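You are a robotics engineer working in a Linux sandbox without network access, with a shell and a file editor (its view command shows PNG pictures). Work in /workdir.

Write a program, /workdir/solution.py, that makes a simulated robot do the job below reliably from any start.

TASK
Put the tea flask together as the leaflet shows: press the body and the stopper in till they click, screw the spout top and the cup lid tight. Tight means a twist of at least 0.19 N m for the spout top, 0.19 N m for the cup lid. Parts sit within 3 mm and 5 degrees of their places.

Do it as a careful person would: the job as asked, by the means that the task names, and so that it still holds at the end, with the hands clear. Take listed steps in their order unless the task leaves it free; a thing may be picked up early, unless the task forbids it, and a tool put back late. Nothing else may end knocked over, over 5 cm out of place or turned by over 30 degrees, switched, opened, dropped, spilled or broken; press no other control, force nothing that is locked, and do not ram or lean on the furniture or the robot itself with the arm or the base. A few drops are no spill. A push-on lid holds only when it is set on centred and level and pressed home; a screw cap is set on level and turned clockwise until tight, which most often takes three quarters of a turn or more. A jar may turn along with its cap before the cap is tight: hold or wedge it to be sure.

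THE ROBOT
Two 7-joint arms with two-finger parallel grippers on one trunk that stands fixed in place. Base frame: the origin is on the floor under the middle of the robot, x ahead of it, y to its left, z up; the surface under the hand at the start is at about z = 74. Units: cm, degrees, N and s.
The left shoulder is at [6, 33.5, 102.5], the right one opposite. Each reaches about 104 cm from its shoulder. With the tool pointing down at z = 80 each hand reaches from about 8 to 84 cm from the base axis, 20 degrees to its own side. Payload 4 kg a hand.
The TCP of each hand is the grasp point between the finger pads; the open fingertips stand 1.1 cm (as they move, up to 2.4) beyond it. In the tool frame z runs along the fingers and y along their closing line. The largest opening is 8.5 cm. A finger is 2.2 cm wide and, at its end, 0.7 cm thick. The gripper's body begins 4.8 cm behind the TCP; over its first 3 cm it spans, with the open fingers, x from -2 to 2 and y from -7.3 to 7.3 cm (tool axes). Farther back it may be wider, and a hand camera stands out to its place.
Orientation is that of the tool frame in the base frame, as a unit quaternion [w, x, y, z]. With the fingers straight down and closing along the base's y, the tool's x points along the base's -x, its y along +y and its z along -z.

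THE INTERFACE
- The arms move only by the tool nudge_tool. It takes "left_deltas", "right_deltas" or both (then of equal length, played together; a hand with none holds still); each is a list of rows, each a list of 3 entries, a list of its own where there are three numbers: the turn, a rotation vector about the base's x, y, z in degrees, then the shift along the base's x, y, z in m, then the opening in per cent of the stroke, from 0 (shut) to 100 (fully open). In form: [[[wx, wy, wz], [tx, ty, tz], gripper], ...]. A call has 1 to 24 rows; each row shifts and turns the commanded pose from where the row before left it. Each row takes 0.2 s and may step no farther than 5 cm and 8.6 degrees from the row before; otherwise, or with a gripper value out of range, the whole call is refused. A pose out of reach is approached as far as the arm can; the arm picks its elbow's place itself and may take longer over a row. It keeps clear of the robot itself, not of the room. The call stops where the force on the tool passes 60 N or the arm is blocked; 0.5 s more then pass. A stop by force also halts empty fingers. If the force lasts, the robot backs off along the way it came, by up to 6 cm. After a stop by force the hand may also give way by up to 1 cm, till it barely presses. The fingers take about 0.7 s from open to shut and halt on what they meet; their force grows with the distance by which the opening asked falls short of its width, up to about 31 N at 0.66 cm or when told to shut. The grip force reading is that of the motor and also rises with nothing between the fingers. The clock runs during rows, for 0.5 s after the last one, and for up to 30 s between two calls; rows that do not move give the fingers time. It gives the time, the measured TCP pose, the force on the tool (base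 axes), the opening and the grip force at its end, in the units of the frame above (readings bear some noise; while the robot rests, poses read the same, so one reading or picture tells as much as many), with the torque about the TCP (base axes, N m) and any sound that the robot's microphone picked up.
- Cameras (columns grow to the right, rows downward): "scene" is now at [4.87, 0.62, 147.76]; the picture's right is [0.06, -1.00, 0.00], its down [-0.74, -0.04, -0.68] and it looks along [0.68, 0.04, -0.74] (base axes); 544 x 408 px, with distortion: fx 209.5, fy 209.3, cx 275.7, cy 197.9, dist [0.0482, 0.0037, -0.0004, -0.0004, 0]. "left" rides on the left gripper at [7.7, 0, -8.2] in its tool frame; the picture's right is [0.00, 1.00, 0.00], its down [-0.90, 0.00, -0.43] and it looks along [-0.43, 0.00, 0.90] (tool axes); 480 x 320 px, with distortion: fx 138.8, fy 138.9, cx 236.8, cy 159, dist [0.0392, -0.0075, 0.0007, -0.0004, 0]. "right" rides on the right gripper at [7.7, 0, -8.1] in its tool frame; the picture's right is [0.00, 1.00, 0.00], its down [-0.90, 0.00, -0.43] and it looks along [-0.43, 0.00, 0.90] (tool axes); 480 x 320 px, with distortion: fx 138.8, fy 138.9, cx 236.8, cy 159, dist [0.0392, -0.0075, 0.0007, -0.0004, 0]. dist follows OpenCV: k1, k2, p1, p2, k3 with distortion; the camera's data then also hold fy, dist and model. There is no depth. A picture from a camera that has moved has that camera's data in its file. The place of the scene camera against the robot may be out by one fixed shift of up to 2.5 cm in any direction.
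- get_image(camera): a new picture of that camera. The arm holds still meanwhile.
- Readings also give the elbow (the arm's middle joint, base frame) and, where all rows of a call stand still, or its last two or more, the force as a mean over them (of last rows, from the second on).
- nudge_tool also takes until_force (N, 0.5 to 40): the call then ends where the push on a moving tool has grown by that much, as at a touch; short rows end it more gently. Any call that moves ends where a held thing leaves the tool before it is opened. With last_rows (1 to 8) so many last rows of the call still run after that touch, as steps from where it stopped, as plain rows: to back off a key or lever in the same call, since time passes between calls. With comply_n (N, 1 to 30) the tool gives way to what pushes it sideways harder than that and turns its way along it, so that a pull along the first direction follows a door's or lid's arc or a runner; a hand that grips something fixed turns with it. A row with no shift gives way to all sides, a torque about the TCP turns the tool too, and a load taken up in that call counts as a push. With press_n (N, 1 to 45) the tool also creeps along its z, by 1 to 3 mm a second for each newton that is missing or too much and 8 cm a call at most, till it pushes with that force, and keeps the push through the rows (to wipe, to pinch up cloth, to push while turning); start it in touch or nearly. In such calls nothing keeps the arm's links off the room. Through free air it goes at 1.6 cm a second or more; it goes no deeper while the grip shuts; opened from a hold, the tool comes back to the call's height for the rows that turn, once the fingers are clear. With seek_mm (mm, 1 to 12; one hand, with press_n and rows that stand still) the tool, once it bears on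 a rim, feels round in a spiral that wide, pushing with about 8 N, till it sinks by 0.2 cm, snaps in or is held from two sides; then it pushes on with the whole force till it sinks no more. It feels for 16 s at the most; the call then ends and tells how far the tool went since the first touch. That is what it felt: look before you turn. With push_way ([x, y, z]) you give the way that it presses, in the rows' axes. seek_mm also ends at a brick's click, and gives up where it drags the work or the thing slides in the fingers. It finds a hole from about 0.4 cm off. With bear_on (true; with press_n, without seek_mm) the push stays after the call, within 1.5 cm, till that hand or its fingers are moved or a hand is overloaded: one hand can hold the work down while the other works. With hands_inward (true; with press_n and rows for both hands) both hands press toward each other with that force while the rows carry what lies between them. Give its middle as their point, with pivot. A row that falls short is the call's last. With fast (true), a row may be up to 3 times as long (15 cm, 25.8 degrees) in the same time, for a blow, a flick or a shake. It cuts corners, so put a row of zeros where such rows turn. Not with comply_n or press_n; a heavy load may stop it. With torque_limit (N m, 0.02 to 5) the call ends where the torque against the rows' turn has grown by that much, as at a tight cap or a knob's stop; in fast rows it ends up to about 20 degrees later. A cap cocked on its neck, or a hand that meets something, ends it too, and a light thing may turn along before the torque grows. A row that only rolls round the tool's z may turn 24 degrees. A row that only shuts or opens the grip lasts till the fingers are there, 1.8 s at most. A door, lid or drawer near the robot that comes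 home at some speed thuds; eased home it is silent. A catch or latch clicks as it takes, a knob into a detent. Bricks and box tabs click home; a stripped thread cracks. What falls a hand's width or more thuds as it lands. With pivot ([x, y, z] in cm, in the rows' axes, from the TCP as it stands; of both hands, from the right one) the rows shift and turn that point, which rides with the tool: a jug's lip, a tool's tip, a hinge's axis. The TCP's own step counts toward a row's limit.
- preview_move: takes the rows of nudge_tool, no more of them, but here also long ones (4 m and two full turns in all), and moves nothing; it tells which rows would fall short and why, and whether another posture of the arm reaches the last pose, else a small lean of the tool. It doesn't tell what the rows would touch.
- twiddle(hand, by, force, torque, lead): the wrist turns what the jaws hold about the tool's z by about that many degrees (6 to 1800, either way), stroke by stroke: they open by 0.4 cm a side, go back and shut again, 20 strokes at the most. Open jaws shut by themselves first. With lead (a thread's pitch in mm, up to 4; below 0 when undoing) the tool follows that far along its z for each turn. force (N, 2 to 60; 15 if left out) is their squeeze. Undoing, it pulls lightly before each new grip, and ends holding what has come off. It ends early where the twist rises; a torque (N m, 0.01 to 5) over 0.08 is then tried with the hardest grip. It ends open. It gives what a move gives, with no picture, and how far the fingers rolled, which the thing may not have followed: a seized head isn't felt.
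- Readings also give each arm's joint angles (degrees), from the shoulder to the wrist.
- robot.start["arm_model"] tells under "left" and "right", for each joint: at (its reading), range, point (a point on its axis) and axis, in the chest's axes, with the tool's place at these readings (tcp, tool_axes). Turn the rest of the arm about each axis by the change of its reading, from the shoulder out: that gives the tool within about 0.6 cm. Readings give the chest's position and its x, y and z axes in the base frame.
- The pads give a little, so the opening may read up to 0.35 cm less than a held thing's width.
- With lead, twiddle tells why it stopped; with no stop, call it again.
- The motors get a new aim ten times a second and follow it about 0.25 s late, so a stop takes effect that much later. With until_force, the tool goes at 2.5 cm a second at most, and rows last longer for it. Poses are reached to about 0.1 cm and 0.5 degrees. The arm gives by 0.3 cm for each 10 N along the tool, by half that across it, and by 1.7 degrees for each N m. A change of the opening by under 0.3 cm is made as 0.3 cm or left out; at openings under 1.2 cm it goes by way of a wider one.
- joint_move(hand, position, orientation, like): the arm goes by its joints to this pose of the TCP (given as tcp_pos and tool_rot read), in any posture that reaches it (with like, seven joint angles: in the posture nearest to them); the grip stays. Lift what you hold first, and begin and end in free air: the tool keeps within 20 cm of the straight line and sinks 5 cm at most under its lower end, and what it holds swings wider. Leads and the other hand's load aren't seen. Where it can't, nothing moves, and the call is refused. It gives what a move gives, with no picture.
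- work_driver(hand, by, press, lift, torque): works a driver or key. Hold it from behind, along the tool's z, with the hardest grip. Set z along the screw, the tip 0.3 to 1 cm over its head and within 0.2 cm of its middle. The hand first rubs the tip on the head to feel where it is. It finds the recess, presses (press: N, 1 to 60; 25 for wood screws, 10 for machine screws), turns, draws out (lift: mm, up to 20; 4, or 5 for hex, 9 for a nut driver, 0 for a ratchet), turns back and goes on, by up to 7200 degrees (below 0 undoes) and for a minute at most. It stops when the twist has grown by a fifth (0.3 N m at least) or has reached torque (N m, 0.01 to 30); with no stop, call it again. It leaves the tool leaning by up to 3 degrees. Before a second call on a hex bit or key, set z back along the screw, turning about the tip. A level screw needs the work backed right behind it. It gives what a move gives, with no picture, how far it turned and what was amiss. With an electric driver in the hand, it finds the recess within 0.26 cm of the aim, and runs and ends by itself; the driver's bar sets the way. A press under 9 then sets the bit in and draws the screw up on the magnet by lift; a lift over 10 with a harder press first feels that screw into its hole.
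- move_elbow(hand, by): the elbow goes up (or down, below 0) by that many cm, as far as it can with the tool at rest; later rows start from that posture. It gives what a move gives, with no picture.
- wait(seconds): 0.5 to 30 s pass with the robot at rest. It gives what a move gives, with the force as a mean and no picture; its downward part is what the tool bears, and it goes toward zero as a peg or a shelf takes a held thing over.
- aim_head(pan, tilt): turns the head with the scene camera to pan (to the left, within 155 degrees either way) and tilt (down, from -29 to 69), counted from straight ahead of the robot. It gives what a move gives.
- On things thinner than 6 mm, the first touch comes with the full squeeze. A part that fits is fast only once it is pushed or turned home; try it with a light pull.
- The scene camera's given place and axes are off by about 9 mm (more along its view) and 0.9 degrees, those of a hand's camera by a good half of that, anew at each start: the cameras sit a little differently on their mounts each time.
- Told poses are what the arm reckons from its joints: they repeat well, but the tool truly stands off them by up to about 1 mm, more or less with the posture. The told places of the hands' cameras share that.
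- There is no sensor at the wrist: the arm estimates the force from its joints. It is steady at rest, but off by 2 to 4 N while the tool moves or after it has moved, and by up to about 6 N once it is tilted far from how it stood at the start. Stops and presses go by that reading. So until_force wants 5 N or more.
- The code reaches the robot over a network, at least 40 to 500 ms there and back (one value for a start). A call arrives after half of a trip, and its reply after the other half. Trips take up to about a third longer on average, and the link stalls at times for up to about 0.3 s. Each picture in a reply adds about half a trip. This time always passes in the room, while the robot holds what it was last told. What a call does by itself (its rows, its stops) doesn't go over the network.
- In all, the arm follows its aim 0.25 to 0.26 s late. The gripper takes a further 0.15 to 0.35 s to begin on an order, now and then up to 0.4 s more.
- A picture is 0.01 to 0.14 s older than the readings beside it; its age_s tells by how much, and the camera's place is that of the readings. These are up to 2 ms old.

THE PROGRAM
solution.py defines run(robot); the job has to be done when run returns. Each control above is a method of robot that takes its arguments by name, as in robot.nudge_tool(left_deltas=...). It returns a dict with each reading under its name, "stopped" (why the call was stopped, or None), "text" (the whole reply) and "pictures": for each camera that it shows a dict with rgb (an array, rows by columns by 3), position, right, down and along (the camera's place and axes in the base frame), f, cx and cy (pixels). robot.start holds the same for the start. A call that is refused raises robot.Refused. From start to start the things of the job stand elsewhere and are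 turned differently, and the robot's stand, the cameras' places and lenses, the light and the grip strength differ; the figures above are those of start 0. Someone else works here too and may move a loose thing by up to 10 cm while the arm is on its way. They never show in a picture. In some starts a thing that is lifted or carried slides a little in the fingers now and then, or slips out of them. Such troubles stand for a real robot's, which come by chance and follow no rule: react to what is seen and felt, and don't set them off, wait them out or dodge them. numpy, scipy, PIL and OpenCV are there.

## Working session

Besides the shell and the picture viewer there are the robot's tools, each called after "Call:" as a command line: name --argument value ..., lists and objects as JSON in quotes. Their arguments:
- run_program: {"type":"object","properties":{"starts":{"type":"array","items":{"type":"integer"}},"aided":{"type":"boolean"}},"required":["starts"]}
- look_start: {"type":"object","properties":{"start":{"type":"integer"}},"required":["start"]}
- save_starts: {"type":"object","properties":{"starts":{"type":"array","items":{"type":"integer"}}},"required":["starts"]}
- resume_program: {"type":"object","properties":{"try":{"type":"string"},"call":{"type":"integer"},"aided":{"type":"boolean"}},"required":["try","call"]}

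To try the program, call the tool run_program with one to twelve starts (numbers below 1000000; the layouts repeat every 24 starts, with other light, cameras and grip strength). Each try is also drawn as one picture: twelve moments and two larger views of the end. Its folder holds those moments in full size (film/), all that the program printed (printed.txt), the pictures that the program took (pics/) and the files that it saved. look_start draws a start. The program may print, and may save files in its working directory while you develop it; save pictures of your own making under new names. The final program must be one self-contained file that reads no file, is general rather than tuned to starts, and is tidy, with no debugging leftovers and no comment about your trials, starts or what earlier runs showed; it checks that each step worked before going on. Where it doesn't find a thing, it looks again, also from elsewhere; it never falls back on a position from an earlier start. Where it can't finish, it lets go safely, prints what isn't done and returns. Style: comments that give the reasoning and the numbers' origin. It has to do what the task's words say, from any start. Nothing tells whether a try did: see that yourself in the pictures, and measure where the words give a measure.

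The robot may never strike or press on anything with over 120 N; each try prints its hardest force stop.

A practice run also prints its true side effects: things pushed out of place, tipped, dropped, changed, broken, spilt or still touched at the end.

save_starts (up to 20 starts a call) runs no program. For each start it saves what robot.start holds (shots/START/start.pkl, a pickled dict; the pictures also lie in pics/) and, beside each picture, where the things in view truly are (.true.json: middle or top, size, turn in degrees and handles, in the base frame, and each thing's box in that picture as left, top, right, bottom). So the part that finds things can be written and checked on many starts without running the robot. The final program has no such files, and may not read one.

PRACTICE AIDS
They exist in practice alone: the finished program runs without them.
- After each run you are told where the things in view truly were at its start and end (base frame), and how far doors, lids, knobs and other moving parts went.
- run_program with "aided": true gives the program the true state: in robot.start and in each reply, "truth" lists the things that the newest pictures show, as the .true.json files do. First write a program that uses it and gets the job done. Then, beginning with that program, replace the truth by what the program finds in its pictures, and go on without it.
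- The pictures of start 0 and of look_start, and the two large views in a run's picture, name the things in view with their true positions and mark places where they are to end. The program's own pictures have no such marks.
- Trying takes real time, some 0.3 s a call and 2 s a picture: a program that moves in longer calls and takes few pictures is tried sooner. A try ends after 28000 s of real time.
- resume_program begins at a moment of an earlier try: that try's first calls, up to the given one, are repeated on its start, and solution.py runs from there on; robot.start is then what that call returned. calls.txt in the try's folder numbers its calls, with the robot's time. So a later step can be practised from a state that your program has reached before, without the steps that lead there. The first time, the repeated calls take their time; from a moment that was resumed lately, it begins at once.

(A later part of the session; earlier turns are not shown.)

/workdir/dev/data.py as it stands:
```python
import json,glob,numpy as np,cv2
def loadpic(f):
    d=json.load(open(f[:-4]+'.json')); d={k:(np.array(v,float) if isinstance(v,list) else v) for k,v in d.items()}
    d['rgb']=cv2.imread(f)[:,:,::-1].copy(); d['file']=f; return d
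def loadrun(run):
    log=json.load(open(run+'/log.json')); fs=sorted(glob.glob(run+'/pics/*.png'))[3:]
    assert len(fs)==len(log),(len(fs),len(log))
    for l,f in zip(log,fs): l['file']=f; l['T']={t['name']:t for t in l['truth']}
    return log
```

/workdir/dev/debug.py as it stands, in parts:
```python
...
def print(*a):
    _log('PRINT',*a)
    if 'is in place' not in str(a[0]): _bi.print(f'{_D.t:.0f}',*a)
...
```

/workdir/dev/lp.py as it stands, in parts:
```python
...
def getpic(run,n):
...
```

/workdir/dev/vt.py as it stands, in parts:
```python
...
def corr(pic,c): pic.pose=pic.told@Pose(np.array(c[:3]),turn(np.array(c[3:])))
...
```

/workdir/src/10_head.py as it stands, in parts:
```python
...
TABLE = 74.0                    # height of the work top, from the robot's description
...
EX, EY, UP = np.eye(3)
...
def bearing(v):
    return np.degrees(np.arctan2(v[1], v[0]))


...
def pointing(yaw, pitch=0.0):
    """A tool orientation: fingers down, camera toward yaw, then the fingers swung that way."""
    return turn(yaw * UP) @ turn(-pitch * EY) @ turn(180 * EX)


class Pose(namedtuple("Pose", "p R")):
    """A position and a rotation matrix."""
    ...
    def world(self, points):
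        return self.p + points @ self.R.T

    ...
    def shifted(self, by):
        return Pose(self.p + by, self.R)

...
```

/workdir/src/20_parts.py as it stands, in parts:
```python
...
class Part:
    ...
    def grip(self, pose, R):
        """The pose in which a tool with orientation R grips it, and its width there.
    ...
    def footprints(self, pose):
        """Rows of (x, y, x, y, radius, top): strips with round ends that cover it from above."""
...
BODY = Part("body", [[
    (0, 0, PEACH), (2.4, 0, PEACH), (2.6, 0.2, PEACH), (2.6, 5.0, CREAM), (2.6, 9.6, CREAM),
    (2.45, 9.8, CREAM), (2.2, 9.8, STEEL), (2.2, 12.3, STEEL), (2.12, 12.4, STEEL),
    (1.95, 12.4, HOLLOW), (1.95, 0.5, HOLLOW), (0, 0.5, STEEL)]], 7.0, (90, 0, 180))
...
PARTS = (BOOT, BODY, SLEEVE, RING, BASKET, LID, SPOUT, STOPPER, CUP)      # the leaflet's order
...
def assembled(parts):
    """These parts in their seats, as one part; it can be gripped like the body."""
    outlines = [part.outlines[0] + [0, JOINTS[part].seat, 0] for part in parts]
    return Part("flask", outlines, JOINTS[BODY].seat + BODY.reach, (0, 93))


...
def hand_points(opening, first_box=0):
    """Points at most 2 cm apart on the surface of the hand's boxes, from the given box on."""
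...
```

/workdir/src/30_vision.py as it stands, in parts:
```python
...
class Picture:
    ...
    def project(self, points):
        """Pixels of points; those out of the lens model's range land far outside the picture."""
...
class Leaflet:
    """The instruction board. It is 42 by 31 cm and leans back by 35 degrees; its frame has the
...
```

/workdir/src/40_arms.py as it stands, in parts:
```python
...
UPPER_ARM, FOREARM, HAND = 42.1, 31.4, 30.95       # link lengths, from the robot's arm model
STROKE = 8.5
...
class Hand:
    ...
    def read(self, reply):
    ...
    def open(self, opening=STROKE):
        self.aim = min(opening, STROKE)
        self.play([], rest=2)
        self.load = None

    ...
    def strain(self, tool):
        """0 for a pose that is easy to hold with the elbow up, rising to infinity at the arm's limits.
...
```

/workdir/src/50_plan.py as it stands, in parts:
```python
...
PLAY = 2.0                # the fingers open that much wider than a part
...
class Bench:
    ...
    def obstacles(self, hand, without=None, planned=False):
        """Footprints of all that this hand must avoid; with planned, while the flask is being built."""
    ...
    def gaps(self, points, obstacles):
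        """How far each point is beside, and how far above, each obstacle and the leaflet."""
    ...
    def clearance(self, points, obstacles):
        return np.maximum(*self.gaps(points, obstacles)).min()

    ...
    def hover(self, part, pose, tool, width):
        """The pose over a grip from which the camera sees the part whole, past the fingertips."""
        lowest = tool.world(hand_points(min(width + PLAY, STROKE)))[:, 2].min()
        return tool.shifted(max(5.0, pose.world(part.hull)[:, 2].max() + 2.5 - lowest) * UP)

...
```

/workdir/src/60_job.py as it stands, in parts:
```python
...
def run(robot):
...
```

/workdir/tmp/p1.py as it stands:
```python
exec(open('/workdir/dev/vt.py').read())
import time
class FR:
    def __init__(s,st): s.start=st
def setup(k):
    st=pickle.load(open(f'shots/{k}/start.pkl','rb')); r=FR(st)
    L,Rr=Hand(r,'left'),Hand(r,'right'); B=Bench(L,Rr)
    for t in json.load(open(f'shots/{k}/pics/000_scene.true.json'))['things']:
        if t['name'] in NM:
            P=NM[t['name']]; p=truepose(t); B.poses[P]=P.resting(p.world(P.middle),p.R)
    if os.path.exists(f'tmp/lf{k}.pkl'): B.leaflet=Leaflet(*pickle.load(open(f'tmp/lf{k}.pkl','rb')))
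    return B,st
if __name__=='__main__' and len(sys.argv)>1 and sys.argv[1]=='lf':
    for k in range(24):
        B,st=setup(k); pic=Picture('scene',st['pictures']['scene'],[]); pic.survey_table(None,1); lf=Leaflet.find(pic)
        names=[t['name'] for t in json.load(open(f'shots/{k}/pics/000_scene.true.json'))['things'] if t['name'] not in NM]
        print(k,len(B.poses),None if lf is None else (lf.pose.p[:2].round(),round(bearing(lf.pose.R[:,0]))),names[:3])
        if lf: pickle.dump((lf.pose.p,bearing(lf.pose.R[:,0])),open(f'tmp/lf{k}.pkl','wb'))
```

```bash
cd /workdir; cat src/30_vision*
```

```text
# ---------------------------------------------------------------------------------------------
# Seeing
# ---------------------------------------------------------------------------------------------

class Picture:
    """A picture with its camera's true place, and how far each line of sight is free of the robot."""

    def __init__(self, camera, shot, robot_boxes):
        self.camera = camera
        self.rgb = shot["rgb"].astype(np.float32)
        self.size = np.array(self.rgb.shape[1::-1])
        self.focal = np.array([shot["f"], shot.get("fy", shot["f"])], float)
        self.centre = np.array([shot["cx"], shot["cy"]], float)
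        self.dist = np.array(shot.get("dist", np.zeros(5)), float)
        axes = np.column_stack([shot["right"], shot["down"], shot["along"]])
        self.told = Pose(np.array(shot["position"], float), Rotation.from_matrix(axes).as_matrix())
        self.robot_boxes = robot_boxes
        self.pose = self.told

    def project(self, points):
        """Pixels of points; those out of the lens model's range land far outside the picture."""
        v = self.pose.local(points)
        xy = v[..., :2] / np.maximum(v[..., 2:], 1e-3)
        x, y = xy[..., 0], xy[..., 1]
        k1, k2, p1, p2, _ = self.dist
        r2 = x * x + y * y
        gain = 1 + k1 * r2 + k2 * r2 * r2 + 2 * p1 * y + 2 * p2 * x
        uv = np.stack([x * gain + p2 * r2, y * gain + p1 * r2], -1) * self.focal + self.centre
        return np.where((r2 < 5)[..., None], uv, -1e3)

    def inside(self, uv, margin=2):
        return ((uv >= margin) & (uv < self.size - 1 - margin)).all(-1)

    def hidden(self, points, pad=0.15):
        """Whether the robot's own boxes, grown by pad, stand between the camera and each point."""
        result = np.zeros(len(points), bool)
        for frame, boxes in self.robot_boxes:
            eye, way = frame.local(self.pose.p), (points - self.pose.p) @ frame.R
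            with np.errstate(divide="ignore", invalid="ignore"):
                t = (boxes + np.array([[-pad], [pad]]) - eye) / way[:, None, None, :]
            enter, leave = t.min(2).max(2), t.max(2).min(2)
            result |= ((enter < leave) & (enter < 1) & (leave > 0)).any(1)
        return result

    def pixel_size(self, point):
        return max(self.pose.local(point)[2], 3.0) / self.focal[0]

    @cached_property
    def rays(self):
        """Unit rays in the camera's axes through every third pixel."""
        u, v = np.meshgrid(*(np.arange(1.0, n + 1, 3) for n in self.size))
        seen = xy = (np.stack([u, v], -1) - self.centre) / self.focal
        for _ in range(4):
            r2 = (xy ** 2).sum(-1, keepdims=True)
            xy = seen / (1 + self.dist[0] * r2 + self.dist[1] * r2 * r2)
        return unit(np.dstack([xy, np.ones(u.shape)]))

    @cached_property
    def steps(self):
        """The strength of the colour step at or next to each pixel, across each of six directions."""
        soft = cv2.GaussianBlur(self.rgb, (0, 0), 0.7)
        du, dv = (cv2.Sobel(soft, -1, *order, scale=0.25) for order in ((1, 0), (0, 1)))
        step = np.array([np.linalg.norm(du * c + dv * s, axis=2)
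                         for c, s, _ in np.float32([heading(30 * k) for k in range(6)])])
        strength = step_strength(step, soft.mean(2)) * (step / (step.max(0) + 1e-3)) ** 3
        return np.array([cv2.dilate(layer, np.ones((3, 3), np.uint8)) for layer in strength])

    def survey_table(self, leaflet, pad):
        """Works out how well each pixel suits each material, and which pixels show the table's room.

        Light and colour cast vary, so colours are taken relative to the bare table, whose shading
        is fitted as a smooth surface that parts and shadows don't pull on."""
        rays = self.rays.reshape(-1, 3) @ self.pose.R.T
        ends = self.pose.p + rays * ((self.pose.p[2] - TABLE) / np.maximum(-rays[:, 2:], 0.02))
        free = ~self.hidden(ends, pad)
        if leaflet is not None:
            free &= ~leaflet.hides(self.pose.p, ends)
        bare = (free & in_area(ends, ROOM)).reshape(self.rays.shape[:2])
        self.free = self.open = cv2.resize(free.reshape(bare.shape).astype(np.uint8), None, fx=3,
                                           fy=3, interpolation=cv2.INTER_NEAREST)
        logs = np.log(cv2.GaussianBlur(self.rgb, (0, 0), 0.6) + 6)
        u, v = np.meshgrid(*(np.linspace(-1, 1, n, dtype=np.float32) for n in self.size))
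        basis = np.dstack([np.ones_like(u), u, v, u * u, u * v, v * v])
        rows, cols = np.minimum(np.array(np.nonzero(bare)) * 3 + 1, self.size[::-1, None] - 1)
        terms, values = basis[rows, cols], logs[rows, cols]
        colour = np.median(values if len(values) else logs.reshape(-1, 3), 0)
        level, shade = (values - colour).mean(1), np.zeros(6)
        for width in (0.3, 0.15, 0.08, 0.05):
            weighted = terms.T / (1 + ((level - terms @ shade) / width) ** 2) ** 2
            shade = np.linalg.solve(weighted @ terms + np.eye(6), weighted @ level)
        ratio = np.exp(logs - colour - np.clip(basis @ shade, -0.6, 0.6)[..., None])
        self.fitness = material_fitness(ratio.astype(np.float32))

    def exclude(self, placed):
        """Leaves out the pixels that these parts, of known pose, account for."""
        self.free = self.open.copy()
        for part, pose in placed:
            uv = self.project(pose.world(part.hull))
            if self.inside(uv, 0).any() and uv.min() > -999:
                outline = cv2.convexHull(np.rint(uv).astype(np.int32))
                cv2.fillConvexPoly(self.free, outline, 0)
                cv2.polylines(self.free, [outline], True, 0, 2)

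    def lookup(self, points):
        """Row and column of each point, and whether that pixel can be used."""
        uv = self.project(points)
        col, row = np.moveaxis(np.clip(np.rint(uv), 0, self.size - 1).astype(int), -1, 0)
        return row, col, self.inside(uv, 0) & (self.free[row, col] > 0)


def material_fitness(ratio):
    """From 0 to 1 for each material. Shine and blur change a colour's strength but hardly its hue,
    so the hue decides; the bounds enclose nineteen in twenty pixels of each material."""
    mean = ratio.mean(2)
    a, b = (ratio[..., 0] - ratio[..., 1]) / mean, (ratio[..., 1] - ratio[..., 2]) / mean
    hue, tint, light = np.degrees(np.arctan2(b, a)), np.hypot(a, b), np.log(mean)

    def coloured(middle, width, weakest):
        return ramp(np.abs(hue - middle), 2 * width, width) * ramp(tint, weakest, 1.8 * weakest)

    grey = ramp(tint, 0.3, 0.18)
    metal = grey * (0.4 + 0.6 * ramp(np.abs(light), 0.1, 0.3))     # it may mirror the table
    fitness = {BLUE: coloured(-105, 12, 0.14) * ramp(light, 0.1, -0.2),
               CORK: coloured(37, 6, 0.2) * ramp(light, 0.3, 0.0),
               TAN: coloured(37, 6, 0.15) * ramp(light, -0.6, -0.3),
               PEACH: coloured(39, 8, 0.09) * ramp(tint, 0.5, 0.38) * ramp(light, -0.7, -0.3),
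               ORANGE: coloured(20, 5, 0.15), RED: coloured(0, 5, 0.2),
               BLACK: ramp(tint, 0.22, 0.12) * ramp(light, -0.15, -0.55),
               HOLLOW: grey * ramp(light, -0.05, -0.5), STEEL: metal, CREAM: metal,
               GROUND: ramp(tint, 0.14, 0.07) * ramp(light, 0.35, 0.18) * ramp(light, -0.8, -0.45)}
    return np.array([fitness[m] for m in range(GROUND + 1)], np.float32)


def step_strength(step, level):
    """From 0 to 1 for a colour step over two pixels. Grain and soft shadows make steps of a few
    grey levels; real edges make a fifth of the brightness or more."""
    contrast = (step / (8 + 0.2 * level)) ** 2
    return contrast / (1 + contrast)


def in_area(points, area):
    (x0, x1), (y0, y1) = area
    return (x0 < points[..., 0]) & (points[..., 0] < x1) & (y0 < points[..., 1]) & (points[..., 1] < y1)


def colour_scores(picture, part, pose, shifts, ground=0.75):
    """How well the colours suit the part at pose, moved by each of some small shifts (0 to 1):
    its faces must show their materials, and ground is the share that rests on table around it."""
    eye, middle = picture.pose.p, pose.world(part.middle)
    gap = max(0.4, 1.5 * picture.pixel_size(middle))
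    half = 1.1 * np.hypot(part.radius, part.height / 2) + gap + 0.3
    way = unit(middle - eye)
    across = unit(np.cross(way, UP + 0.01 * EX))
    ticks = np.linspace(-half, half, 36)
    plane = (middle + ticks[:, None, None] * across + ticks[:, None] * np.cross(way, across)).reshape(-1, 3)
    rays = unit(plane - eye)
    distance, material = part.cast(pose, eye, rays)
    hit = np.isfinite(distance)
    plane[hit] = eye + rays[hit] * distance[hit, None]
    cell = ticks[1] - ticks[0]
    away = cell * cv2.distanceTransform((~hit).reshape(36, 36).astype(np.uint8), cv2.DIST_L2, 3).ravel()
    material = np.where(hit, material, np.where((away >= gap) & (away < gap + 1.1 * cell), GROUND, -1))
    total, weights, around = 0.0, 1e-6, 0.0
    for m in set(material) - {-1}:
        points = plane[material == m]
        weight = np.sqrt(len(points))                    # small faces, like a knob, tell much
        points = points[np.unique(np.linspace(0, len(points) - 1, 40).astype(int))]
        row, col, usable = picture.lookup(points + shifts[:, None])
        score = np.where(usable, picture.fitness[m, row, col], 0.5 if m == GROUND else 0.15).mean(1)
        if m == GROUND:
            around = score
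        else:
            total, weights = total + weight * np.log(score + 0.05), weights + weight
    return np.maximum(np.exp(total / weights) - 0.05, 0) * (1 - ground + ground * around)


def edge_scores(picture, part, pose, shifts):
    """The share of the part's edges that the picture shows, at pose moved by each shift."""
    points, along, length = part.edges(pose, picture.pose.p, 0.5)
    step = picture.project(points + 0.01 * along) - picture.project(points)
    weight = length * np.linalg.norm(step, axis=1) + 1e-9
    way = np.rint(np.degrees(np.arctan2(step[:, 0], -step[:, 1])) / 30).astype(int) % 6
    row, col, usable = picture.lookup(points + shifts[:, None])
    return np.where(usable, picture.steps[way, row, col], 0.2) @ weight / weight.sum()


def scan(picture, part, orientations, area, count):
    """The few likeliest resting poses of a part within an area of the table, by colours and edges."""
    (x0, x1), (y0, y1) = area
    centre = np.array([(x0 + x1) / 2, (y0 + y1) / 2, TABLE])
    step = np.clip(1.2 * picture.pixel_size(centre), 0.35, 0.6) * (1.5 if part is BODY else 1)
    spots = grid(np.arange(x0, x1, step), np.arange(y0, y1, step))
    # Only spots with something other than table at the part's middle are worth scoring.
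    row, col, usable = picture.lookup(spots + min(part.height / 2, part.radius) * UP)
    marked = cv2.blur(picture.fitness[list(set(part.material) - {CREAM})].max(0), (2, 2))
    span = 2 * int(np.ceil(part.radius / picture.pixel_size(centre))) + 1
    spots = spots[usable & (cv2.dilate(marked, np.ones((span, span), np.uint8))[row, col] > 0.55)]
    # A part looks much the same within a tile a third as wide as it is far away.
    tile = np.linalg.norm(centre - picture.pose.p) / 3
    tiles = np.unique(np.floor(spots[:, :2] / tile), axis=0, return_inverse=True)[1].ravel()
    scores = np.zeros((len(spots), len(orientations)))
    for t in set(tiles):
        mine = spots[tiles == t]
        for k, R in enumerate(orientations):
            pose, shifts = part.resting(mine.mean(0), R), mine - mine.mean(0)
            scores[tiles == t, k] = np.sqrt(colour_scores(picture, part, pose, shifts)
                                            * edge_scores(picture, part, pose, shifts))
    best, poses = scores.max(1), []
    while len(poses) < count and len(best) and best.max() > 0.2:
        i = best.argmax()
        poses.append(part.resting(spots[i], orientations[scores[i].argmax()]))
        best[flat(spots - spots[i]) < part.radius / 2] = 0
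    return poses


Sighting = namedtuple("Sighting", "score fit")


def examine(picture, part, pose, slack=1.0, others=()):
    """Fits a resting part near pose, and scores the result by its edges and colours together."""
    swing = (0, 0, 10) if 20 < pose.tilt < 160 else (0, 0, 0)
    reach = np.clip(slack / picture.pixel_size(pose.p), 3, 8)
    fit = fit_edges(picture, part, pose, (slack, slack, 0), swing, others, reach)
    if part is RING:
        fit = fit._replace(pose=turned_to_loop(picture, fit.pose))
    return Sighting(likeness(picture, part, fit) * np.sqrt(ramp(fit.share, 0.2, 0.6)), fit)


def likeness(picture, part, fit, ground=0.75):
    return np.sqrt(fit.match * colour_scores(picture, part, fit.pose, np.zeros((1, 3)), ground)[0])


def turned_to_loop(picture, pose):
    """The ring's pose, turned about its axis to where its loop shows; as it was if none does."""
    turns = [pose.R @ leaning(angle) for angle in range(0, 360, 3)]
    row, col, usable = picture.lookup(np.array([Pose(pose.p, R).world(RING.loop) for R in turns]))
    score = (picture.fitness[[ORANGE, CORK, RED]][:, row, col].max(0) * usable).mean(1)
    score = sum(np.roll(score, k) for k in range(-2, 3)) / 5
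    return Pose(pose.p, turns[score.argmax()]) if score.max() > 0.2 else pose


class Leaflet:
    """The instruction board. It is 42 by 31 cm and leans back by 35 degrees; its frame has the
    origin in the middle of its foot, x to the back and y to the left."""
    SLOPE = np.array([np.sin(np.radians(35)), 0, np.cos(np.radians(35))])

    def __init__(self, foot, yaw):
        self.pose = Pose(np.array([*foot[:2], TABLE]), leaning(yaw))

    @classmethod
    def find(cls, picture):
        """Finds it by two drawings: the blue boot at top left and the brown top view at bottom right."""
        angle = np.radians(np.arange(0, 360, 45))
        feet = grid(np.arange(65, 125, 1.0), np.arange(-35, 45, 1.0))
        best = (0.5, None)
        for yaw in range(-24, 25, 3):
            score = 0
            for material, left, up, wide, high in ((BLUE, 16.3, 22.2, 3.7, 2.4), (CORK, -8.4, 5.4, 3.2, 3.2)):
                for size, sign in ((0.7, 1), (1.4, -1)):
                    ring = (np.outer(left + size * wide * np.cos(angle), EY)
                            + np.outer(up + size * high * np.sin(angle), cls.SLOPE))
                    row, col, _ = picture.lookup(feet[:, None] + ring @ leaning(yaw).T)
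                    score = score + sign * picture.fitness[material, row, col].mean(1) / 2
            if score.max() > best[0]:
                best = (score.max(), cls(feet[score > score.max() - 0.02].mean(0), yaw))
        return best[1]

    def hides(self, eye, points):
        start, way = self.pose.local(eye), (points - eye) @ self.pose.R
        normal = np.cross(EY, self.SLOPE)
        t = -(start @ normal) / np.where(np.abs(way @ normal) < 1e-9, 1e-9, way @ normal)
        hit = start + t[:, None] * way
        return (t > 0) & (t < 1) & (np.abs(hit[:, 1]) < 22) & (hit @ self.SLOPE < 33)


def visible_edges(picture, part, pose, others=()):
    """The part's edge points that the picture can show: points, pixels, normals, weights (pixels
    of edge for each point), and the share that they make of all its edges."""
    eye = picture.pose.p
    points, along, length = part.edges(pose, eye, 2.0 * picture.pixel_size(pose.world(part.middle)))
    uv = picture.project(points)
    step = (picture.project(points + 0.01 * along) - uv) / 0.01
    seen = picture.inside(uv) & ~picture.hidden(points)
    for other, other_pose in others:
        if in_the_way(other, other_pose, eye, points):
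            seen &= other.spares(other_pose, eye, points)
    return (points[seen], uv[seen], unit(step[seen, ::-1] * [1, -1]),
            (length * np.linalg.norm(step, axis=1))[seen], length[seen].sum() / max(length.sum(), 1e-6))


def in_the_way(part, pose, eye, points):
    """A quick test by the sphere around a part: may it hide any of the points?"""
    offside = np.cross(unit(points - eye), pose.world(part.middle) - eye)
    return (np.linalg.norm(offside, axis=1) < np.hypot(part.radius, part.height / 2)).any()


def edge_candidates(picture, uv, normals, reach):
    """Offsets (px) and strengths (0 to 1) of the colour steps along each normal."""
    along = np.arange(-reach - 1.5, reach + 1.6, 0.5)
    spots = (uv[:, None] + along[:, None] * normals[:, None]).astype(np.float32)
    side = (normals[:, None, ::-1] * [1, -1]).astype(np.float32)
    colour = sum(cv2.remap(picture.rgb, spots + k * side, None, cv2.INTER_LINEAR,
                           borderMode=cv2.BORDER_REPLICATE) for k in (-1, 0, 1)) / 3
    step = np.linalg.norm(colour[:, 4:] - colour[:, :-4], axis=2)
    level = colour[:, 2:-2].mean(2)
    low, mid, high = step[:, :-2], step[:, 1:-1], step[:, 2:]
    peak = (mid >= low) & (mid > high)
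    shift = 0.25 * (high - low) / np.maximum(2 * mid - low - high, 1e-3)
    return along[3:-3] + np.where(peak, shift, 0), peak * step_strength(mid, level[:, 1:-1])


Fit = namedtuple("Fit", "pose match share information")


def fit_edges(picture, part, pose, shift, swing=(0, 0, 0), others=(), reach=4.0):
    """Moves a part's pose till its edges lie on those in the picture.

    shift and swing are how far (cm, degrees) it may be off along and about the base's axes. Each
    point weighs all the steps near it, under a window that narrows, so that stray edges drop out.
    match is the share of the edges in view that were found, share that of the edges in view."""
    spread = np.maximum(np.concatenate([shift, np.radians(swing)]), 1e-4)
    moved = np.zeros(6)
    for window in (reach, min(reach, 3.0), 2.0):
        points, uv, normals, weight, share = visible_edges(picture, part, pose, others)
        if len(points) < 8:
            return Fit(pose, 0.0, 0.0, np.zeros((3, 3)))
        offsets, strength = edge_candidates(picture, uv, normals, window)
        middle = pose.world(part.middle)
        slope = np.column_stack([((picture.project(points + 0.01 * axis) - uv) * normals).sum(1)
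                                 for axis in np.eye(3)]) / 0.01
        slope = np.hstack([slope, np.cross(points - middle, slope)])
        step = np.zeros(6)
        for width in np.geomspace(window / 2, 0.6, 8):
            error = offsets - (slope @ step)[:, None]
            belief = strength * np.exp(-0.5 * (error / width) ** 2)
            found = np.minimum(belief.sum(1), 1)
            belief *= (weight / (belief.sum(1) + 0.15))[:, None] / (2 * width) ** 2
            information = (slope.T * belief.sum(1)) @ slope
            step = np.linalg.solve(information + np.diag(spread ** -2),
                                   slope.T @ (belief * offsets).sum(1) - moved / spread ** 2)
        moved += step
        R = turn(np.degrees(step[3:]))
        pose = Pose(middle + step[:3] + R @ (pose.p - middle), R @ pose.R)
    return Fit(pose, weight @ found / weight.sum(), share, information[:3, :3])


def likeliest(picture, part, tilts, area, others, count=3):
    """Sightings of a part resting at any of these tilts within an area, the best first."""
    picture.exclude(others)
    sightings = []
    for tilt in tilts:
        for pose in scan(picture, part, part.orientations(tilt), area, count):
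            score, fit = examine(picture, part, pose, others=others)
            # Seen from below most parts have few edges, which are easily matched by chance.
            sightings.append(Sighting(score * (0.88 if tilt > 120 else 1), fit))
    return sorted(sightings, key=lambda sighting: -sighting.score)


def square(spot, half):
    return (spot[0] - half, spot[0] + half), (spot[1] - half, spot[1] + half)


class Mount:
    """How a camera sits off its told place, learnt from its views of parts standing on the table.

    Each stay of a part is one unknown spot, and all views of it must agree. shift is how far (cm)
    the camera may be off, slack how far the spots may be from where they are believed to be."""

    def __init__(self, shift, slack):
        self.spread, self.slack = np.repeat([shift, 1.0], 3), slack
        self.error, self.notes, self.spots, self.solved = np.zeros(6), [], {}, 0

    def correct(self, picture):
        picture.pose = picture.told @ Pose(self.error[:3], turn(self.error[3:]))

    def note(self, picture, part, pose, others, stay, believed):
        """Keeps where a part appears to be, seen from the camera, with the weight that this has."""
        fit = fit_edges(picture, part, pose, (0.5, 0.5, 0.5), others=others, reach=3.0)
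        if fit.match > 0.5 and fit.share > 0.6:
            R, point = picture.pose.R, picture.pose.local(fit.pose.world(part.middle))
            # The outline's own errors add about 0.5 mm, and 2 % to a distance told by size.
            variance = (np.linalg.inv(R.T @ fit.information @ R + 1e-3 * np.eye(3))
                        + 0.05 ** 2 * np.eye(3) + 0.02 ** 2 * np.outer(point, point))
            self.spots.setdefault(stay, believed.world(part.middle))
            self.notes.append((list(self.spots).index(stay), *picture.told, point,
                               np.linalg.cholesky(np.linalg.inv(variance)).T))

    def solve(self):
        if not self.notes:
            return
        which, eyes, axes, points, weights = map(np.array, zip(*self.notes))
        spots = np.array(list(self.spots.values()))

        def misfit(x):
            moves = x[6:].reshape(-1, 2)
            told = np.einsum("ni,nij->nj", (spots + moves @ np.eye(2, 3))[which] - eyes, axes)
            off = (told - x[:3]) @ turn(x[3:6]) - points
            return np.concatenate([np.einsum("nij,nj->ni", weights, off).ravel(),
                                   x[:6] / self.spread, moves.ravel() / self.slack])

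        x = np.concatenate([self.error, np.zeros(2 * len(spots))])
        for loss in ("soft_l1", "cauchy"):          # the first converges widely, the second drops strays
            x = least_squares(misfit, x, loss=loss, max_nfev=40).x
        self.error, self.solved = x[:6], len(self.notes)
```

```bash
cd /workdir; cat > tmp/r1.py <<'E'
__name__='x'
exec(open('/workdir/tmp/p1.py').read())
def state(run,idx=-1):
    D=pickle.load(open(run+'/pics.pkl','rb')); d=D[idx]
    B,st=setup(int(run.split('start')[1])%24)
    B.poses={({p.name:p for p in PARTS}[k] if isinstance(k,str) else assembled(PARTS[:k])):Pose(*v) for k,v in d['poses'].items()}
    B.leaflet=Leaflet(d['leaflet'][0],bearing(d['leaflet'][1][:,0]))
    return B
E
cat > tmp/r2.py <<'E'
exec(open('/workdir/tmp/r1.py').read())
B=state('runs/023_start12')
print('leaflet',B.leaflet.pose.p,bearing(B.leaflet.pose.R[:,0]), pickle.load(open('tmp/lf12.pkl','rb')))
for p,q in B.poses.items(): print(p.name,q.world(p.middle).round(1),round(q.tilt),round(bearing(q.R[:,2])))
pose=B.poses[BODY]
for hand in (B.left,B.right):
  ob=B.obstacles(hand,BODY)
  for yaw in bearing(pose.R[:,2])+np.array([0,180]):
    for pitch in (-45,-38,-30,-15,0,15,25,35,45,52,60,68,75):
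        tool,w=BODY.grip(pose,pointing(yaw,pitch))
        op=min(w+PLAY,STROKE)
        s1=hand.strain(tool); s2=hand.strain(B.hover(BODY,pose,tool,w).shifted(3*UP))
        if hand is B.left:
            body=tool.world(hand_points(op,8))
            print(hand.side,round(yaw),pitch,tool.p.round(1),'span',round(np.linalg.norm(tool.p-HAND*tool.R[:,2]-hand.shoulder),1),round(s1,1),round(s2,1),'room',round(B.clearance(tool.world(hand_points(op)),ob),1),'low',round(body[:,2].min()-TABLE,1),round(B.clearance(body,np.array(BODY.footprints(pose))),1))
B2,_=setup(12); print(B2.poses[BODY].world(BODY.middle),bearing(B2.poses[BODY].R[:,2]))
E
python3 tmp/r2.py; for k in $(seq 0 23); do python3 - <<E
import json
t=[t for t in json.load(open('shots/$k/pics/000_scene.true.json'))['things'] if t['name']=='flask body'][0]
print($k,t['centre'],t['yaw'],t['tilt'])
E
done
```

```text
leaflet [87.  7. 74.] 0.0 (array([86.5,  5. , 74. ]), np.float64(0.0))
stopper [57.1 11.1 75. ] 0 -61
carry ring [59.6 -1.9 74.4] 0 68
body [91.9 36.7 76.6] 90 12
strainer lid [69.4 17.1 75. ] 0 68
cork sleeve [64.3 26.3 76.4] 0 123
spout top [48.   6.9 76.8] 0 -9
cup lid [51.2 19.1 76.4] 0 -97
tea basket [50.9 29.3 77.1] 0 -30
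boot [43.  -5.  74.8] 0 0
left 12 -45 [94.9 37.3 77.4] span 110.7 inf inf room 1.2 low 2.4 0.2
left 12 -38 [94.8 37.3 77.4] span 107.8 inf inf room 1.1 low 4.0 0.7
left 12 -30 [94.7 37.3 77.5] span 104.1 inf inf room 0.9 low 5.8 1.4
left 12 -15 [94.3 37.2 77.6] span 96.4 inf inf room 0.6 low 7.7 2.5
left 12 0 [93.8 37.1 77.7] span 88.1 inf inf room 0.3 low 8.4 3.1
left 12 15 [91.  36.5 77.6] span 77.3 inf inf room -0.2 low 7.7 2.5
left 12 25 [90.7 36.5 77.6] span 72.0 0.7 inf room -0.1 low 7.0 1.8
left 12 35 [90.5 36.4 77.5] span 67.1 0.0 0.0 room -0.2 low 6.2 1.0
left 12 45 [90.4 36.4 77.4] span 63.0 1.0 0.6 room -0.3 low 5.1 0.1
left 12 52 [90.3 36.4 77.3] span 60.8 2.6 1.7 room -0.3 low 3.9 -0.6
left 12 60 [90.3 36.4 77.1] span 58.9 inf inf room -0.3 low 2.4 -0.8
left 12 68 [90.3 36.4 77. ] span 58.0 inf inf room -0.2 low 1.0 -0.7
left 12 75 [90.3 36.4 76.9] span 57.9 inf inf room -0.2 low -0.3 -1.1
left 192 -45 [90.4 36.4 77.4] span 63.0 inf inf room -0.3 low 2.4 0.1
left 192 -38 [90.5 36.4 77.4] span 65.8 inf inf room -0.2 low 4.0 0.7
left 192 -30 [90.6 36.4 77.5] span 69.5 inf inf room -0.2 low 5.8 1.4
left 192 -15 [91.  36.5 77.6] span 77.3 inf inf room -0.2 low 7.7 2.5
left 192 0 [93.8 37.1 77.7] span 88.1 inf inf room 0.3 low 8.4 3.1
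left 192 15 [94.3 37.2 77.6] span 96.4 inf inf room 0.6 low 7.7 2.5
left 192 25 [94.6 37.3 77.6] span 101.6 inf inf room 0.8 low 7.0 1.8
left 192 35 [94.8 37.3 77.5] span 106.4 inf inf room 1.0 low 6.2 1.0
left 192 45 [94.9 37.3 77.4] span 110.7 inf inf room 1.2 low 5.1 0.2
left 192 52 [95.  37.3 77.3] span 113.4 inf inf room 1.3 low 3.9 0.4
left 192 60 [95.  37.4 77.1] span 116.1 inf inf room 1.4 low 2.4 0.3
left 192 68 [95.  37.3 77. ] span 118.3 inf inf room 1.5 low 1.0 -0.1
left 192 75 [95.  37.3 76.9] span 120.0 inf inf room 1.6 low -0.3 0.0
[92.  36.7 76.6] 12.0
0 [85.2, 19.8, 76.6] -137.0 90
1 [63.6, 13.8, 76.6] -61.0 90
2 [72.4, 17.4, 76.6] 110.0 90
3 [87.0, 29.6, 76.6] 28.0 90
4 [56.2, 18.9, 76.6] 14.0 90
5 [59.6, 14.6, 76.6] 14.0 90
6 [81.9, -2.4, 76.6] 121.0 90
7 [59.4, 33.7, 76.6] -83.0 90
8 [71.3, 30.0, 76.6] -139.0 90
9 [60.4, 15.9, 76.6] -2.0 90
10 [55.3, -3.1, 76.6] -89.0 90
11 [72.5, 26.1, 76.6] -165.0 90
12 [92.0, 36.7, 76.6] 12.0 90
13 [71.3, 29.4, 76.6] -9.0 90
14 [44.7, -1.3, 76.6] -98.0 90
15 [68.4, 16.4, 76.6] -154.0 90
16 [82.1, 5.3, 76.6] 60.0 90
17 [54.1, 30.2, 76.6] 18.0 90
18 [69.6, 29.2, 76.6] -75.0 90
19 [70.4, 18.7, 76.6] 55.0 90
20 [70.3, 31.4, 76.6] -85.0 90
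21 [63.8, 4.6, 76.6] 156.0 90
22 [68.4, 14.4, 76.6] 106.0 90
23 [78.1, 15.6, 76.6] 180.0 90
```

```bash
cd /workdir; cat >> tmp/r2.py <<'E'
hand=B.left; ob=B.obstacles(hand,BODY)
for pitch in (25,35,45):
    tool,w=BODY.grip(pose,pointing(12,pitch)); P=hand_points(7.2); pts=tool.world(P)
    g=np.maximum(*B.gaps(pts,ob)); i,j=np.unravel_index(g.argmin(),g.shape); print(pitch,P[i],pts[i].round(1),j,len(ob),g.min())
E
python3 tmp/r2.py | tail -3; python3 - <<'E'
import json
for t in json.load(open('/workdir/shots/12/pics/000_scene.true.json'))['things']:
    print({k:v for k,v in t.items() if k in('name','centre','size','yaw','tilt')})
E
ls runs/023_start12 runs/023_start12/pics | head -50; grep -n 'pic \|locate body' runs/023_start12/log.txt | grep -B1 'locate body'
```

```text
25 [-1.9         6.7        -2.12557696] [89.6 29.4 78.7] 13 13 -0.14509094375065956
35 [-1.9         6.7        -2.12557696] [89.2 29.3 78.1] 13 13 -0.22226195013404393
45 [-1.9         6.7        -2.12557696] [89.  29.2 77.5] 13 13 -0.2688744463665742
{'name': 'flask boot', 'centre': [69.7, 7.5, 74.8], 'size': [6.2, 6.2, 1.6], 'yaw': 98.0, 'tilt': 0}
{'name': 'cork sleeve', 'centre': [79.7, 15.9, 76.4], 'size': [5.9, 5.9, 4.8], 'yaw': -137.0, 'tilt': 0}
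{'name': 'carry ring', 'centre': [61.1, -1.9, 74.4], 'size': [8.5, 5.4, 0.8], 'yaw': -6.0, 'tilt': 0}
{'name': 'tea basket', 'centre': [48.0, -16.1, 77.0], 'size': [4.2, 4.2, 6.1], 'yaw': -132.0, 'tilt': 0}
{'name': 'strainer lid', 'centre': [69.4, 17.2, 75.0], 'size': [3.6, 3.6, 2.1], 'yaw': 134.0, 'tilt': 0}
{'name': 'flask body', 'centre': [92.0, 36.7, 76.6], 'size': [5.2, 5.2, 12.4], 'yaw': 12.0, 'tilt': 90}
{'name': 'spout top', 'centre': [76.2, -14.0, 76.8], 'size': [5.5, 5.5, 5.6], 'yaw': 92.0, 'tilt': 0}
{'name': 'stopper', 'centre': [57.1, 11.2, 75.0], 'size': [2.4, 2.4, 2.0], 'yaw': -21.0, 'tilt': 0}
{'name': 'cup lid', 'centre': [65.6, -10.5, 76.4], 'size': [5.5, 5.5, 4.8], 'yaw': 108.0, 'tilt': 0}
runs/023_start12:
calls.txt
film
film.png
log.txt
pics
pics.pkl
printed.txt
solution.py

runs/023_start12/pics:
000_left.json
000_left.png
000_right.json
000_right.png
000_scene.json
000_scene.png
008_scene.json
008_scene.png
011_right.json
011_right.png
013_right.json
013_right.png
016_right.json
016_right.png
018_right.json
018_right.png
021_right.json
021_right.png
025_left.json
025_left.png
028_left.json
028_left.png
030_left.json
030_left.png
033_left.json
033_left.png
035_left.json
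035_left.png
038_left.json
038_left.png
040_left.json
040_left.png
043_left.json
043_left.png
047_right.json
047_right.png
050_right.json
050_right.png
054_left.json
74:  82.7 c29   pic 12 left call 29
75:  82.7 c29     locate body 0.59 D27 err[-0.05  0.01 -0.  ] tilt90
```

```bash
cd /workdir; python3 - <<'E'
exec(open('/workdir/dev/lp.py').read().split("if __name__")[0])
ims=[]
for n in (1,12):
    pic,d=getpic('runs/023_start12',n); sc=2
    im=cv2.resize((255*(pic.rgb/255)**0.8).astype(np.uint8),None,fx=sc,fy=sc,interpolation=cv2.INTER_CUBIC)
    D=pickle.load(open('runs/023_start12/pics.pkl','rb'))
    lf=Leaflet(D[-1]['leaflet'][0],bearing(D[-1]['leaflet'][1][:,0]))
    if n==1: corr(pic,[-0.27, -0.33, -0.26, -0.06, -0.75, 0.39])
    pts=[y*EY+s*Leaflet.SLOPE for y in (-21,21) for s in np.arange(0,31,1.)]+[y*EY+s*Leaflet.SLOPE for y in np.arange(-21,21,1.) for s in (0,31)]
    for u in pic.project(lf.pose.world(np.array(pts))): cv2.circle(im,tuple(int(x) for x in (u+.5)*sc),2,(255,0,0),-1)
    ims.append(im)
H=max(i.shape[0] for i in ims)
cv2.imwrite('tmp/a.png',np.hstack([np.pad(i,((0,H-i.shape[0]),(0,0),(0,0))) for i in ims])[:,:,::-1])
E
```

```text
(no output)
```

View /workdir/tmp/a.png

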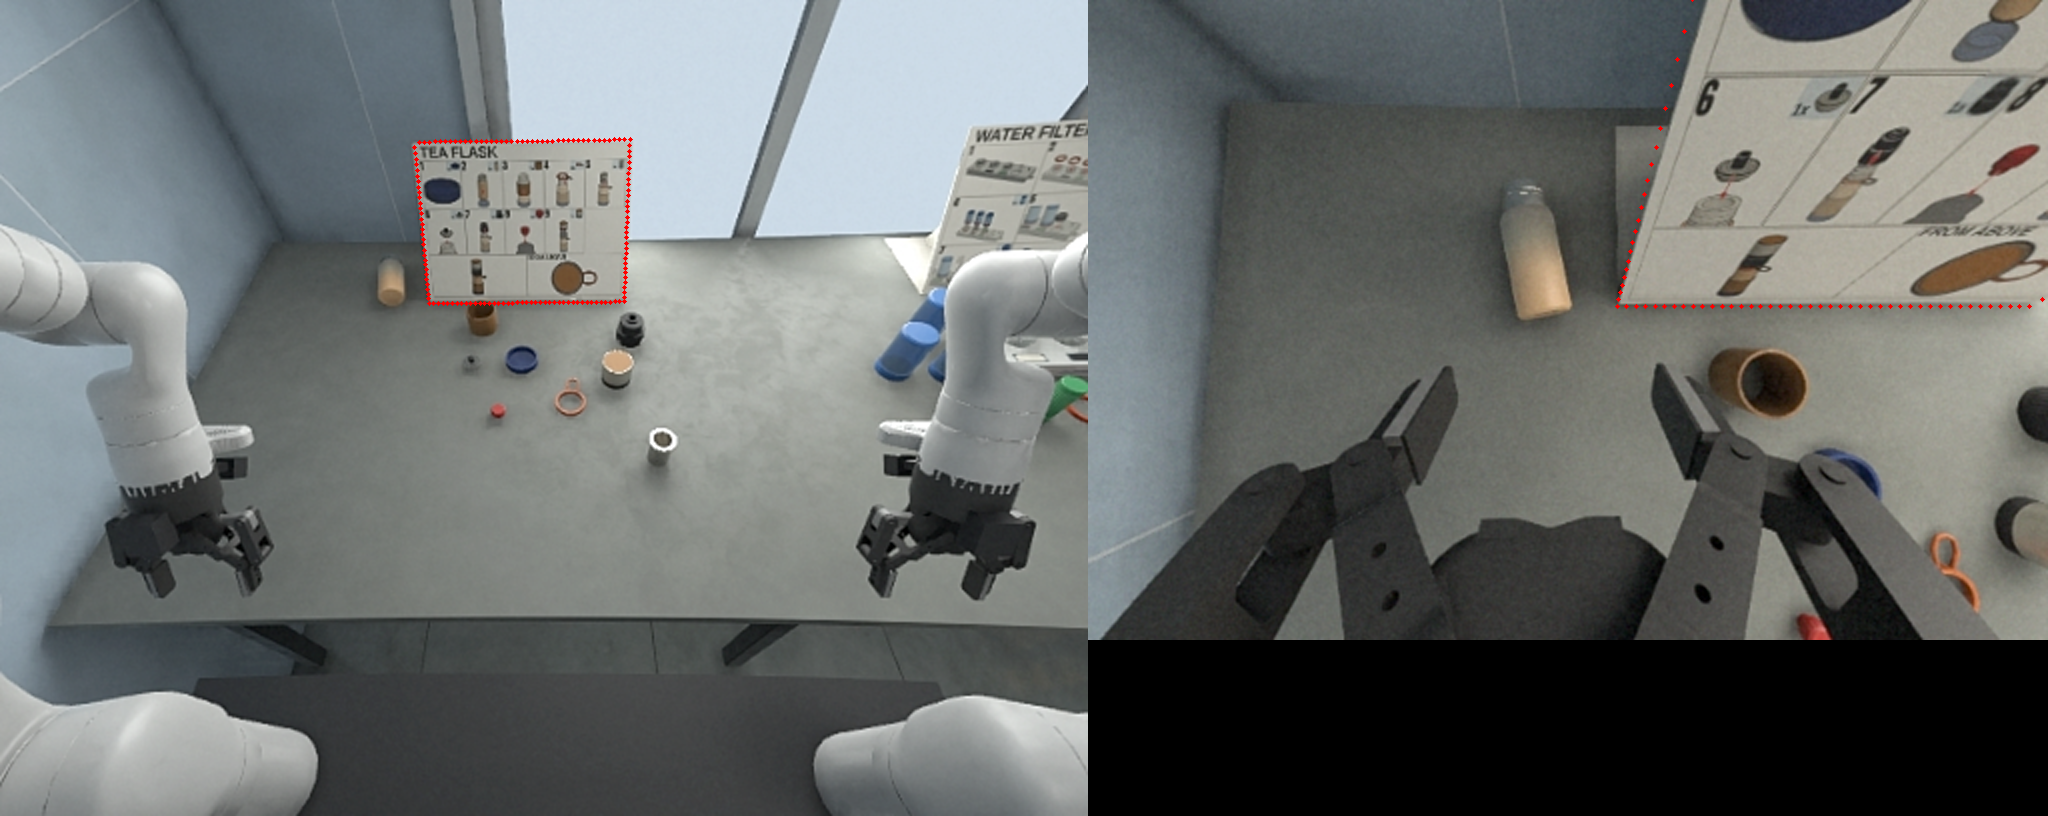

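```bash
cd /workdir; ls runs | tr '\n' ' '; echo; for f in runs/0{17,18,19,20,21,22,23}_*/log.txt; do [ -f $f ] && { echo "== $f"; grep 'PRINT' $f | grep -v 'is in place\|is together' | uniq -f2 -c | head -8; }; done 2>/dev/null | cut -c1-140
```

```text
002_start1 004_start5 005_start5 006_start5 007_start5 008_start4 008_start7 009_start7 010_start7 011_start7 012_start7 013_start1 013_start10 013_start11 013_start13 013_start14 013_start17 013_start18 013_start2 013_start20 013_start9 014_start18 014_start7 015_start31 015_start7 016_start2 016_start7 017_start2 018_start2 019_start2 019_start4 019_start5 019_start7 020_start4 021_start4 022_start4 023_start0 023_start12 023_start15 023_start16 023_start19 023_start21 023_start22 023_start23 023_start3 023_start4 023_start6 023_start8 
== runs/019_start2/log.txt
      1  190.0 c74 PRINT the tea basket slipped out of the fingers
      1  375.5 c155 PRINT the left arm fell short: None
      1  517.4 c228 PRINT the strainer lid slipped out of the fingers
      1  701.8 c288 PRINT stopped: the strainer lid can't be found; not done: strainer lid, spout top, stopper, cup lid
== runs/019_start4/log.txt
      1  315.3 c139 PRINT the left arm fell short: None
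      2  723.4 c329 PRINT the tea basket isn't where it was
      1  982.6 c433 PRINT the left arm fell short: None
== runs/019_start5/log.txt
      1  194.6 c80 PRINT the cork sleeve isn't where it was
      1  251.4 c102 PRINT the body isn't where it was
      1  359.9 c147 PRINT the left arm fell short: None
      2  380.0 c157 PRINT the flask isn't where it was
      1  581.1 c240 PRINT stopped: the flask can't be found; not done: cork sleeve, carry ring, tea basket, strainer lid, spout top, stopper
== runs/019_start7/log.txt
      1  283.8 c120 PRINT the left arm fell short: None
      8  387.3 c187 PRINT the carry ring doesn't go in
      1  901.3 c563 PRINT stopped: the carry ring won't take its seat; not done: carry ring, tea basket, strainer lid, spout top, stopper, c
== runs/023_start0/log.txt
      1  247.9 c93 PRINT the stopper slipped out of the fingers
== runs/023_start12/log.txt
      1  257.1 c105 PRINT stopped: no hand can get at the body; not done: boot, body, cork sleeve, carry ring, tea basket, strainer lid, spo
== runs/023_start15/log.txt
      1  654.7 c269 PRINT the stopper isn't where it was
== runs/023_start16/log.txt
      1  759.9 c321 PRINT the cup lid met the flask too soon
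== runs/023_start19/log.txt
== runs/023_start21/log.txt
== runs/023_start22/log.txt
      1  351.8 c129 PRINT the boot slipped out of the fingers
      1  443.5 c164 PRINT the right arm refused a move: it found no way there; nothing moved
      1  649.7 c267 PRINT the strainer lid slipped out of the fingers
== runs/023_start23/log.txt
      1  347.1 c124 PRINT the body slipped out of the fingers
      1  644.3 c244 PRINT the tea basket slipped out of the fingers
      1  746.7 c292 PRINT the spout top isn't where it was
== runs/023_start3/log.txt
== runs/023_start4/log.txt
== runs/023_start6/log.txt
== runs/023_start8/log.txt
     20  289.6 c125 PRINT the left hand has no way to its goal
      1  308.3 c127 PRINT stopped: too much has gone wrong; not done: boot, body, cork sleeve, carry ring, tea basket, strainer lid, spout t
```

```bash
cd /workdir; for s in 15 23; do echo == $s; grep -v '   \. \|  pic\|      fit' runs/023_start$s/log.txt | grep -B8 -A14 "isn't where" | cut -c1-170; done
```

```text
== 15
 648.8 c267   onflask [ 0.06 -0.03 -0.04] 0.19 [85.1, 90.7] 0
 648.8 c267   record flask [42.8  -5.11 74.  ] 0 0.2 err[-0.2  -0.01  0.  ] tilt0
 648.8 c267 PRINT the spout top is in place
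 648.8 c267 MOUNT stopper None
 648.8 c267 PICK stopper left [65.71  2.73 77.36] [-27.   0.] 0.0
 654.7 c269     locate stopper none
 654.7 c269   LOSE stopper [65.71  2.73 75.  ] [72.2  4.8 75. ]
 654.7 c269   LOSE stopper [42.8  -5.11 74.  ] [72.2  4.8 75. ]
 654.7 c269 PRINT the stopper isn't where it was
 659.3 c271       like find_on_flask stopper 0.0
 659.3 c271       like find_on_flask stopper 0.0
 659.3 c271       like find_on_flask stopper 0.0
 659.3 c271       like find_on_flask stopper 0.02
 659.3 c271   onflask None None [74.0, 76.0] 0
 659.3 c271 SEARCH stopper [42.8  -5.11 74.  ] [72.2  4.8 75. ]
 668.6 c275 SEARCH stopper [71.99  4.89 75.  ] [72.2  4.8 75. ]
 677.7 c279   record stopper [72.07  4.75 74.  ] 0 0.3 err[-0.13 -0.05 -0.  ] tilt0
 677.7 c279 PICK stopper left [71.73  4.89 77.57] [-24.  15.] 0.4
 681.2 c281     locate stopper 0.82 D19 err[-0.13 -0.04 -0.  ] tilt0
 690.1 c285 SET [61.5 11.5 74. ] 0 [-42.  15.]
 697.0 c288   record stopper [61.5 11.5 74. ] 0 2.0 err[-0.1  0.1  0. ] tilt0
 700.4 c291     locate stopper 0.85 D19 err[-0.16 -0.02 -0.  ] tilt0
 700.4 c291 MOUNT stopper None
== 23
 740.4 c290   record flask [42.99 -5.4  74.  ] 0 0.2 err[-0.01 -0.2   0.  ] tilt0
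 740.4 c290 PRINT the strainer lid is in place
 740.4 c290 MOUNT spout top None
 740.4 c290 PICK spout top left [49.47 14.46 77.21] [-24.   0.] 0.0
 746.7 c292     locate spout top none
 746.7 c292   LOSE spout top [49.47 14.46 76.8 ] [41.2 17.2 76.8]
 746.7 c292     locate stopper 0.79 D22 err[-0.05 -0.05 -0.  ] tilt0
 746.7 c292   LOSE spout top [42.99 -5.4  74.  ] [41.2 17.2 76.8]
 746.7 c292 PRINT the spout top isn't where it was
 751.8 c294       like find_on_flask spout top 0.09
 751.8 c294       like find_on_flask spout top 0.06
 751.8 c294       like find_on_flask spout top 0.09
 751.8 c294       like find_on_flask spout top 0.09
 751.8 c294       like find_on_flask spout top 0.12
 751.8 c294       like find_on_flask spout top 0.15
 751.8 c294       like find_on_flask spout top 0.1
 751.8 c294       like find_on_flask spout top 0.11
 751.8 c294   onflask None None [74.0, 79.6] 0
 751.8 c294 SEARCH spout top [42.99 -5.4  74.  ] [41.2 17.2 76.8]
 768.2 c298 SEARCH spout top [41.15 17.29 76.8 ] [41.2 17.2 76.8]
 788.3 c302   record spout top [41.08 17.13 74.  ] 0 0.3 err[-0.12 -0.07 -0.  ] tilt0
 788.3 c302 MOUNT spout top None
 788.3 c302 PICK spout top left [41.08 17.13 77.21] [-85.   0.] 0.3
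```

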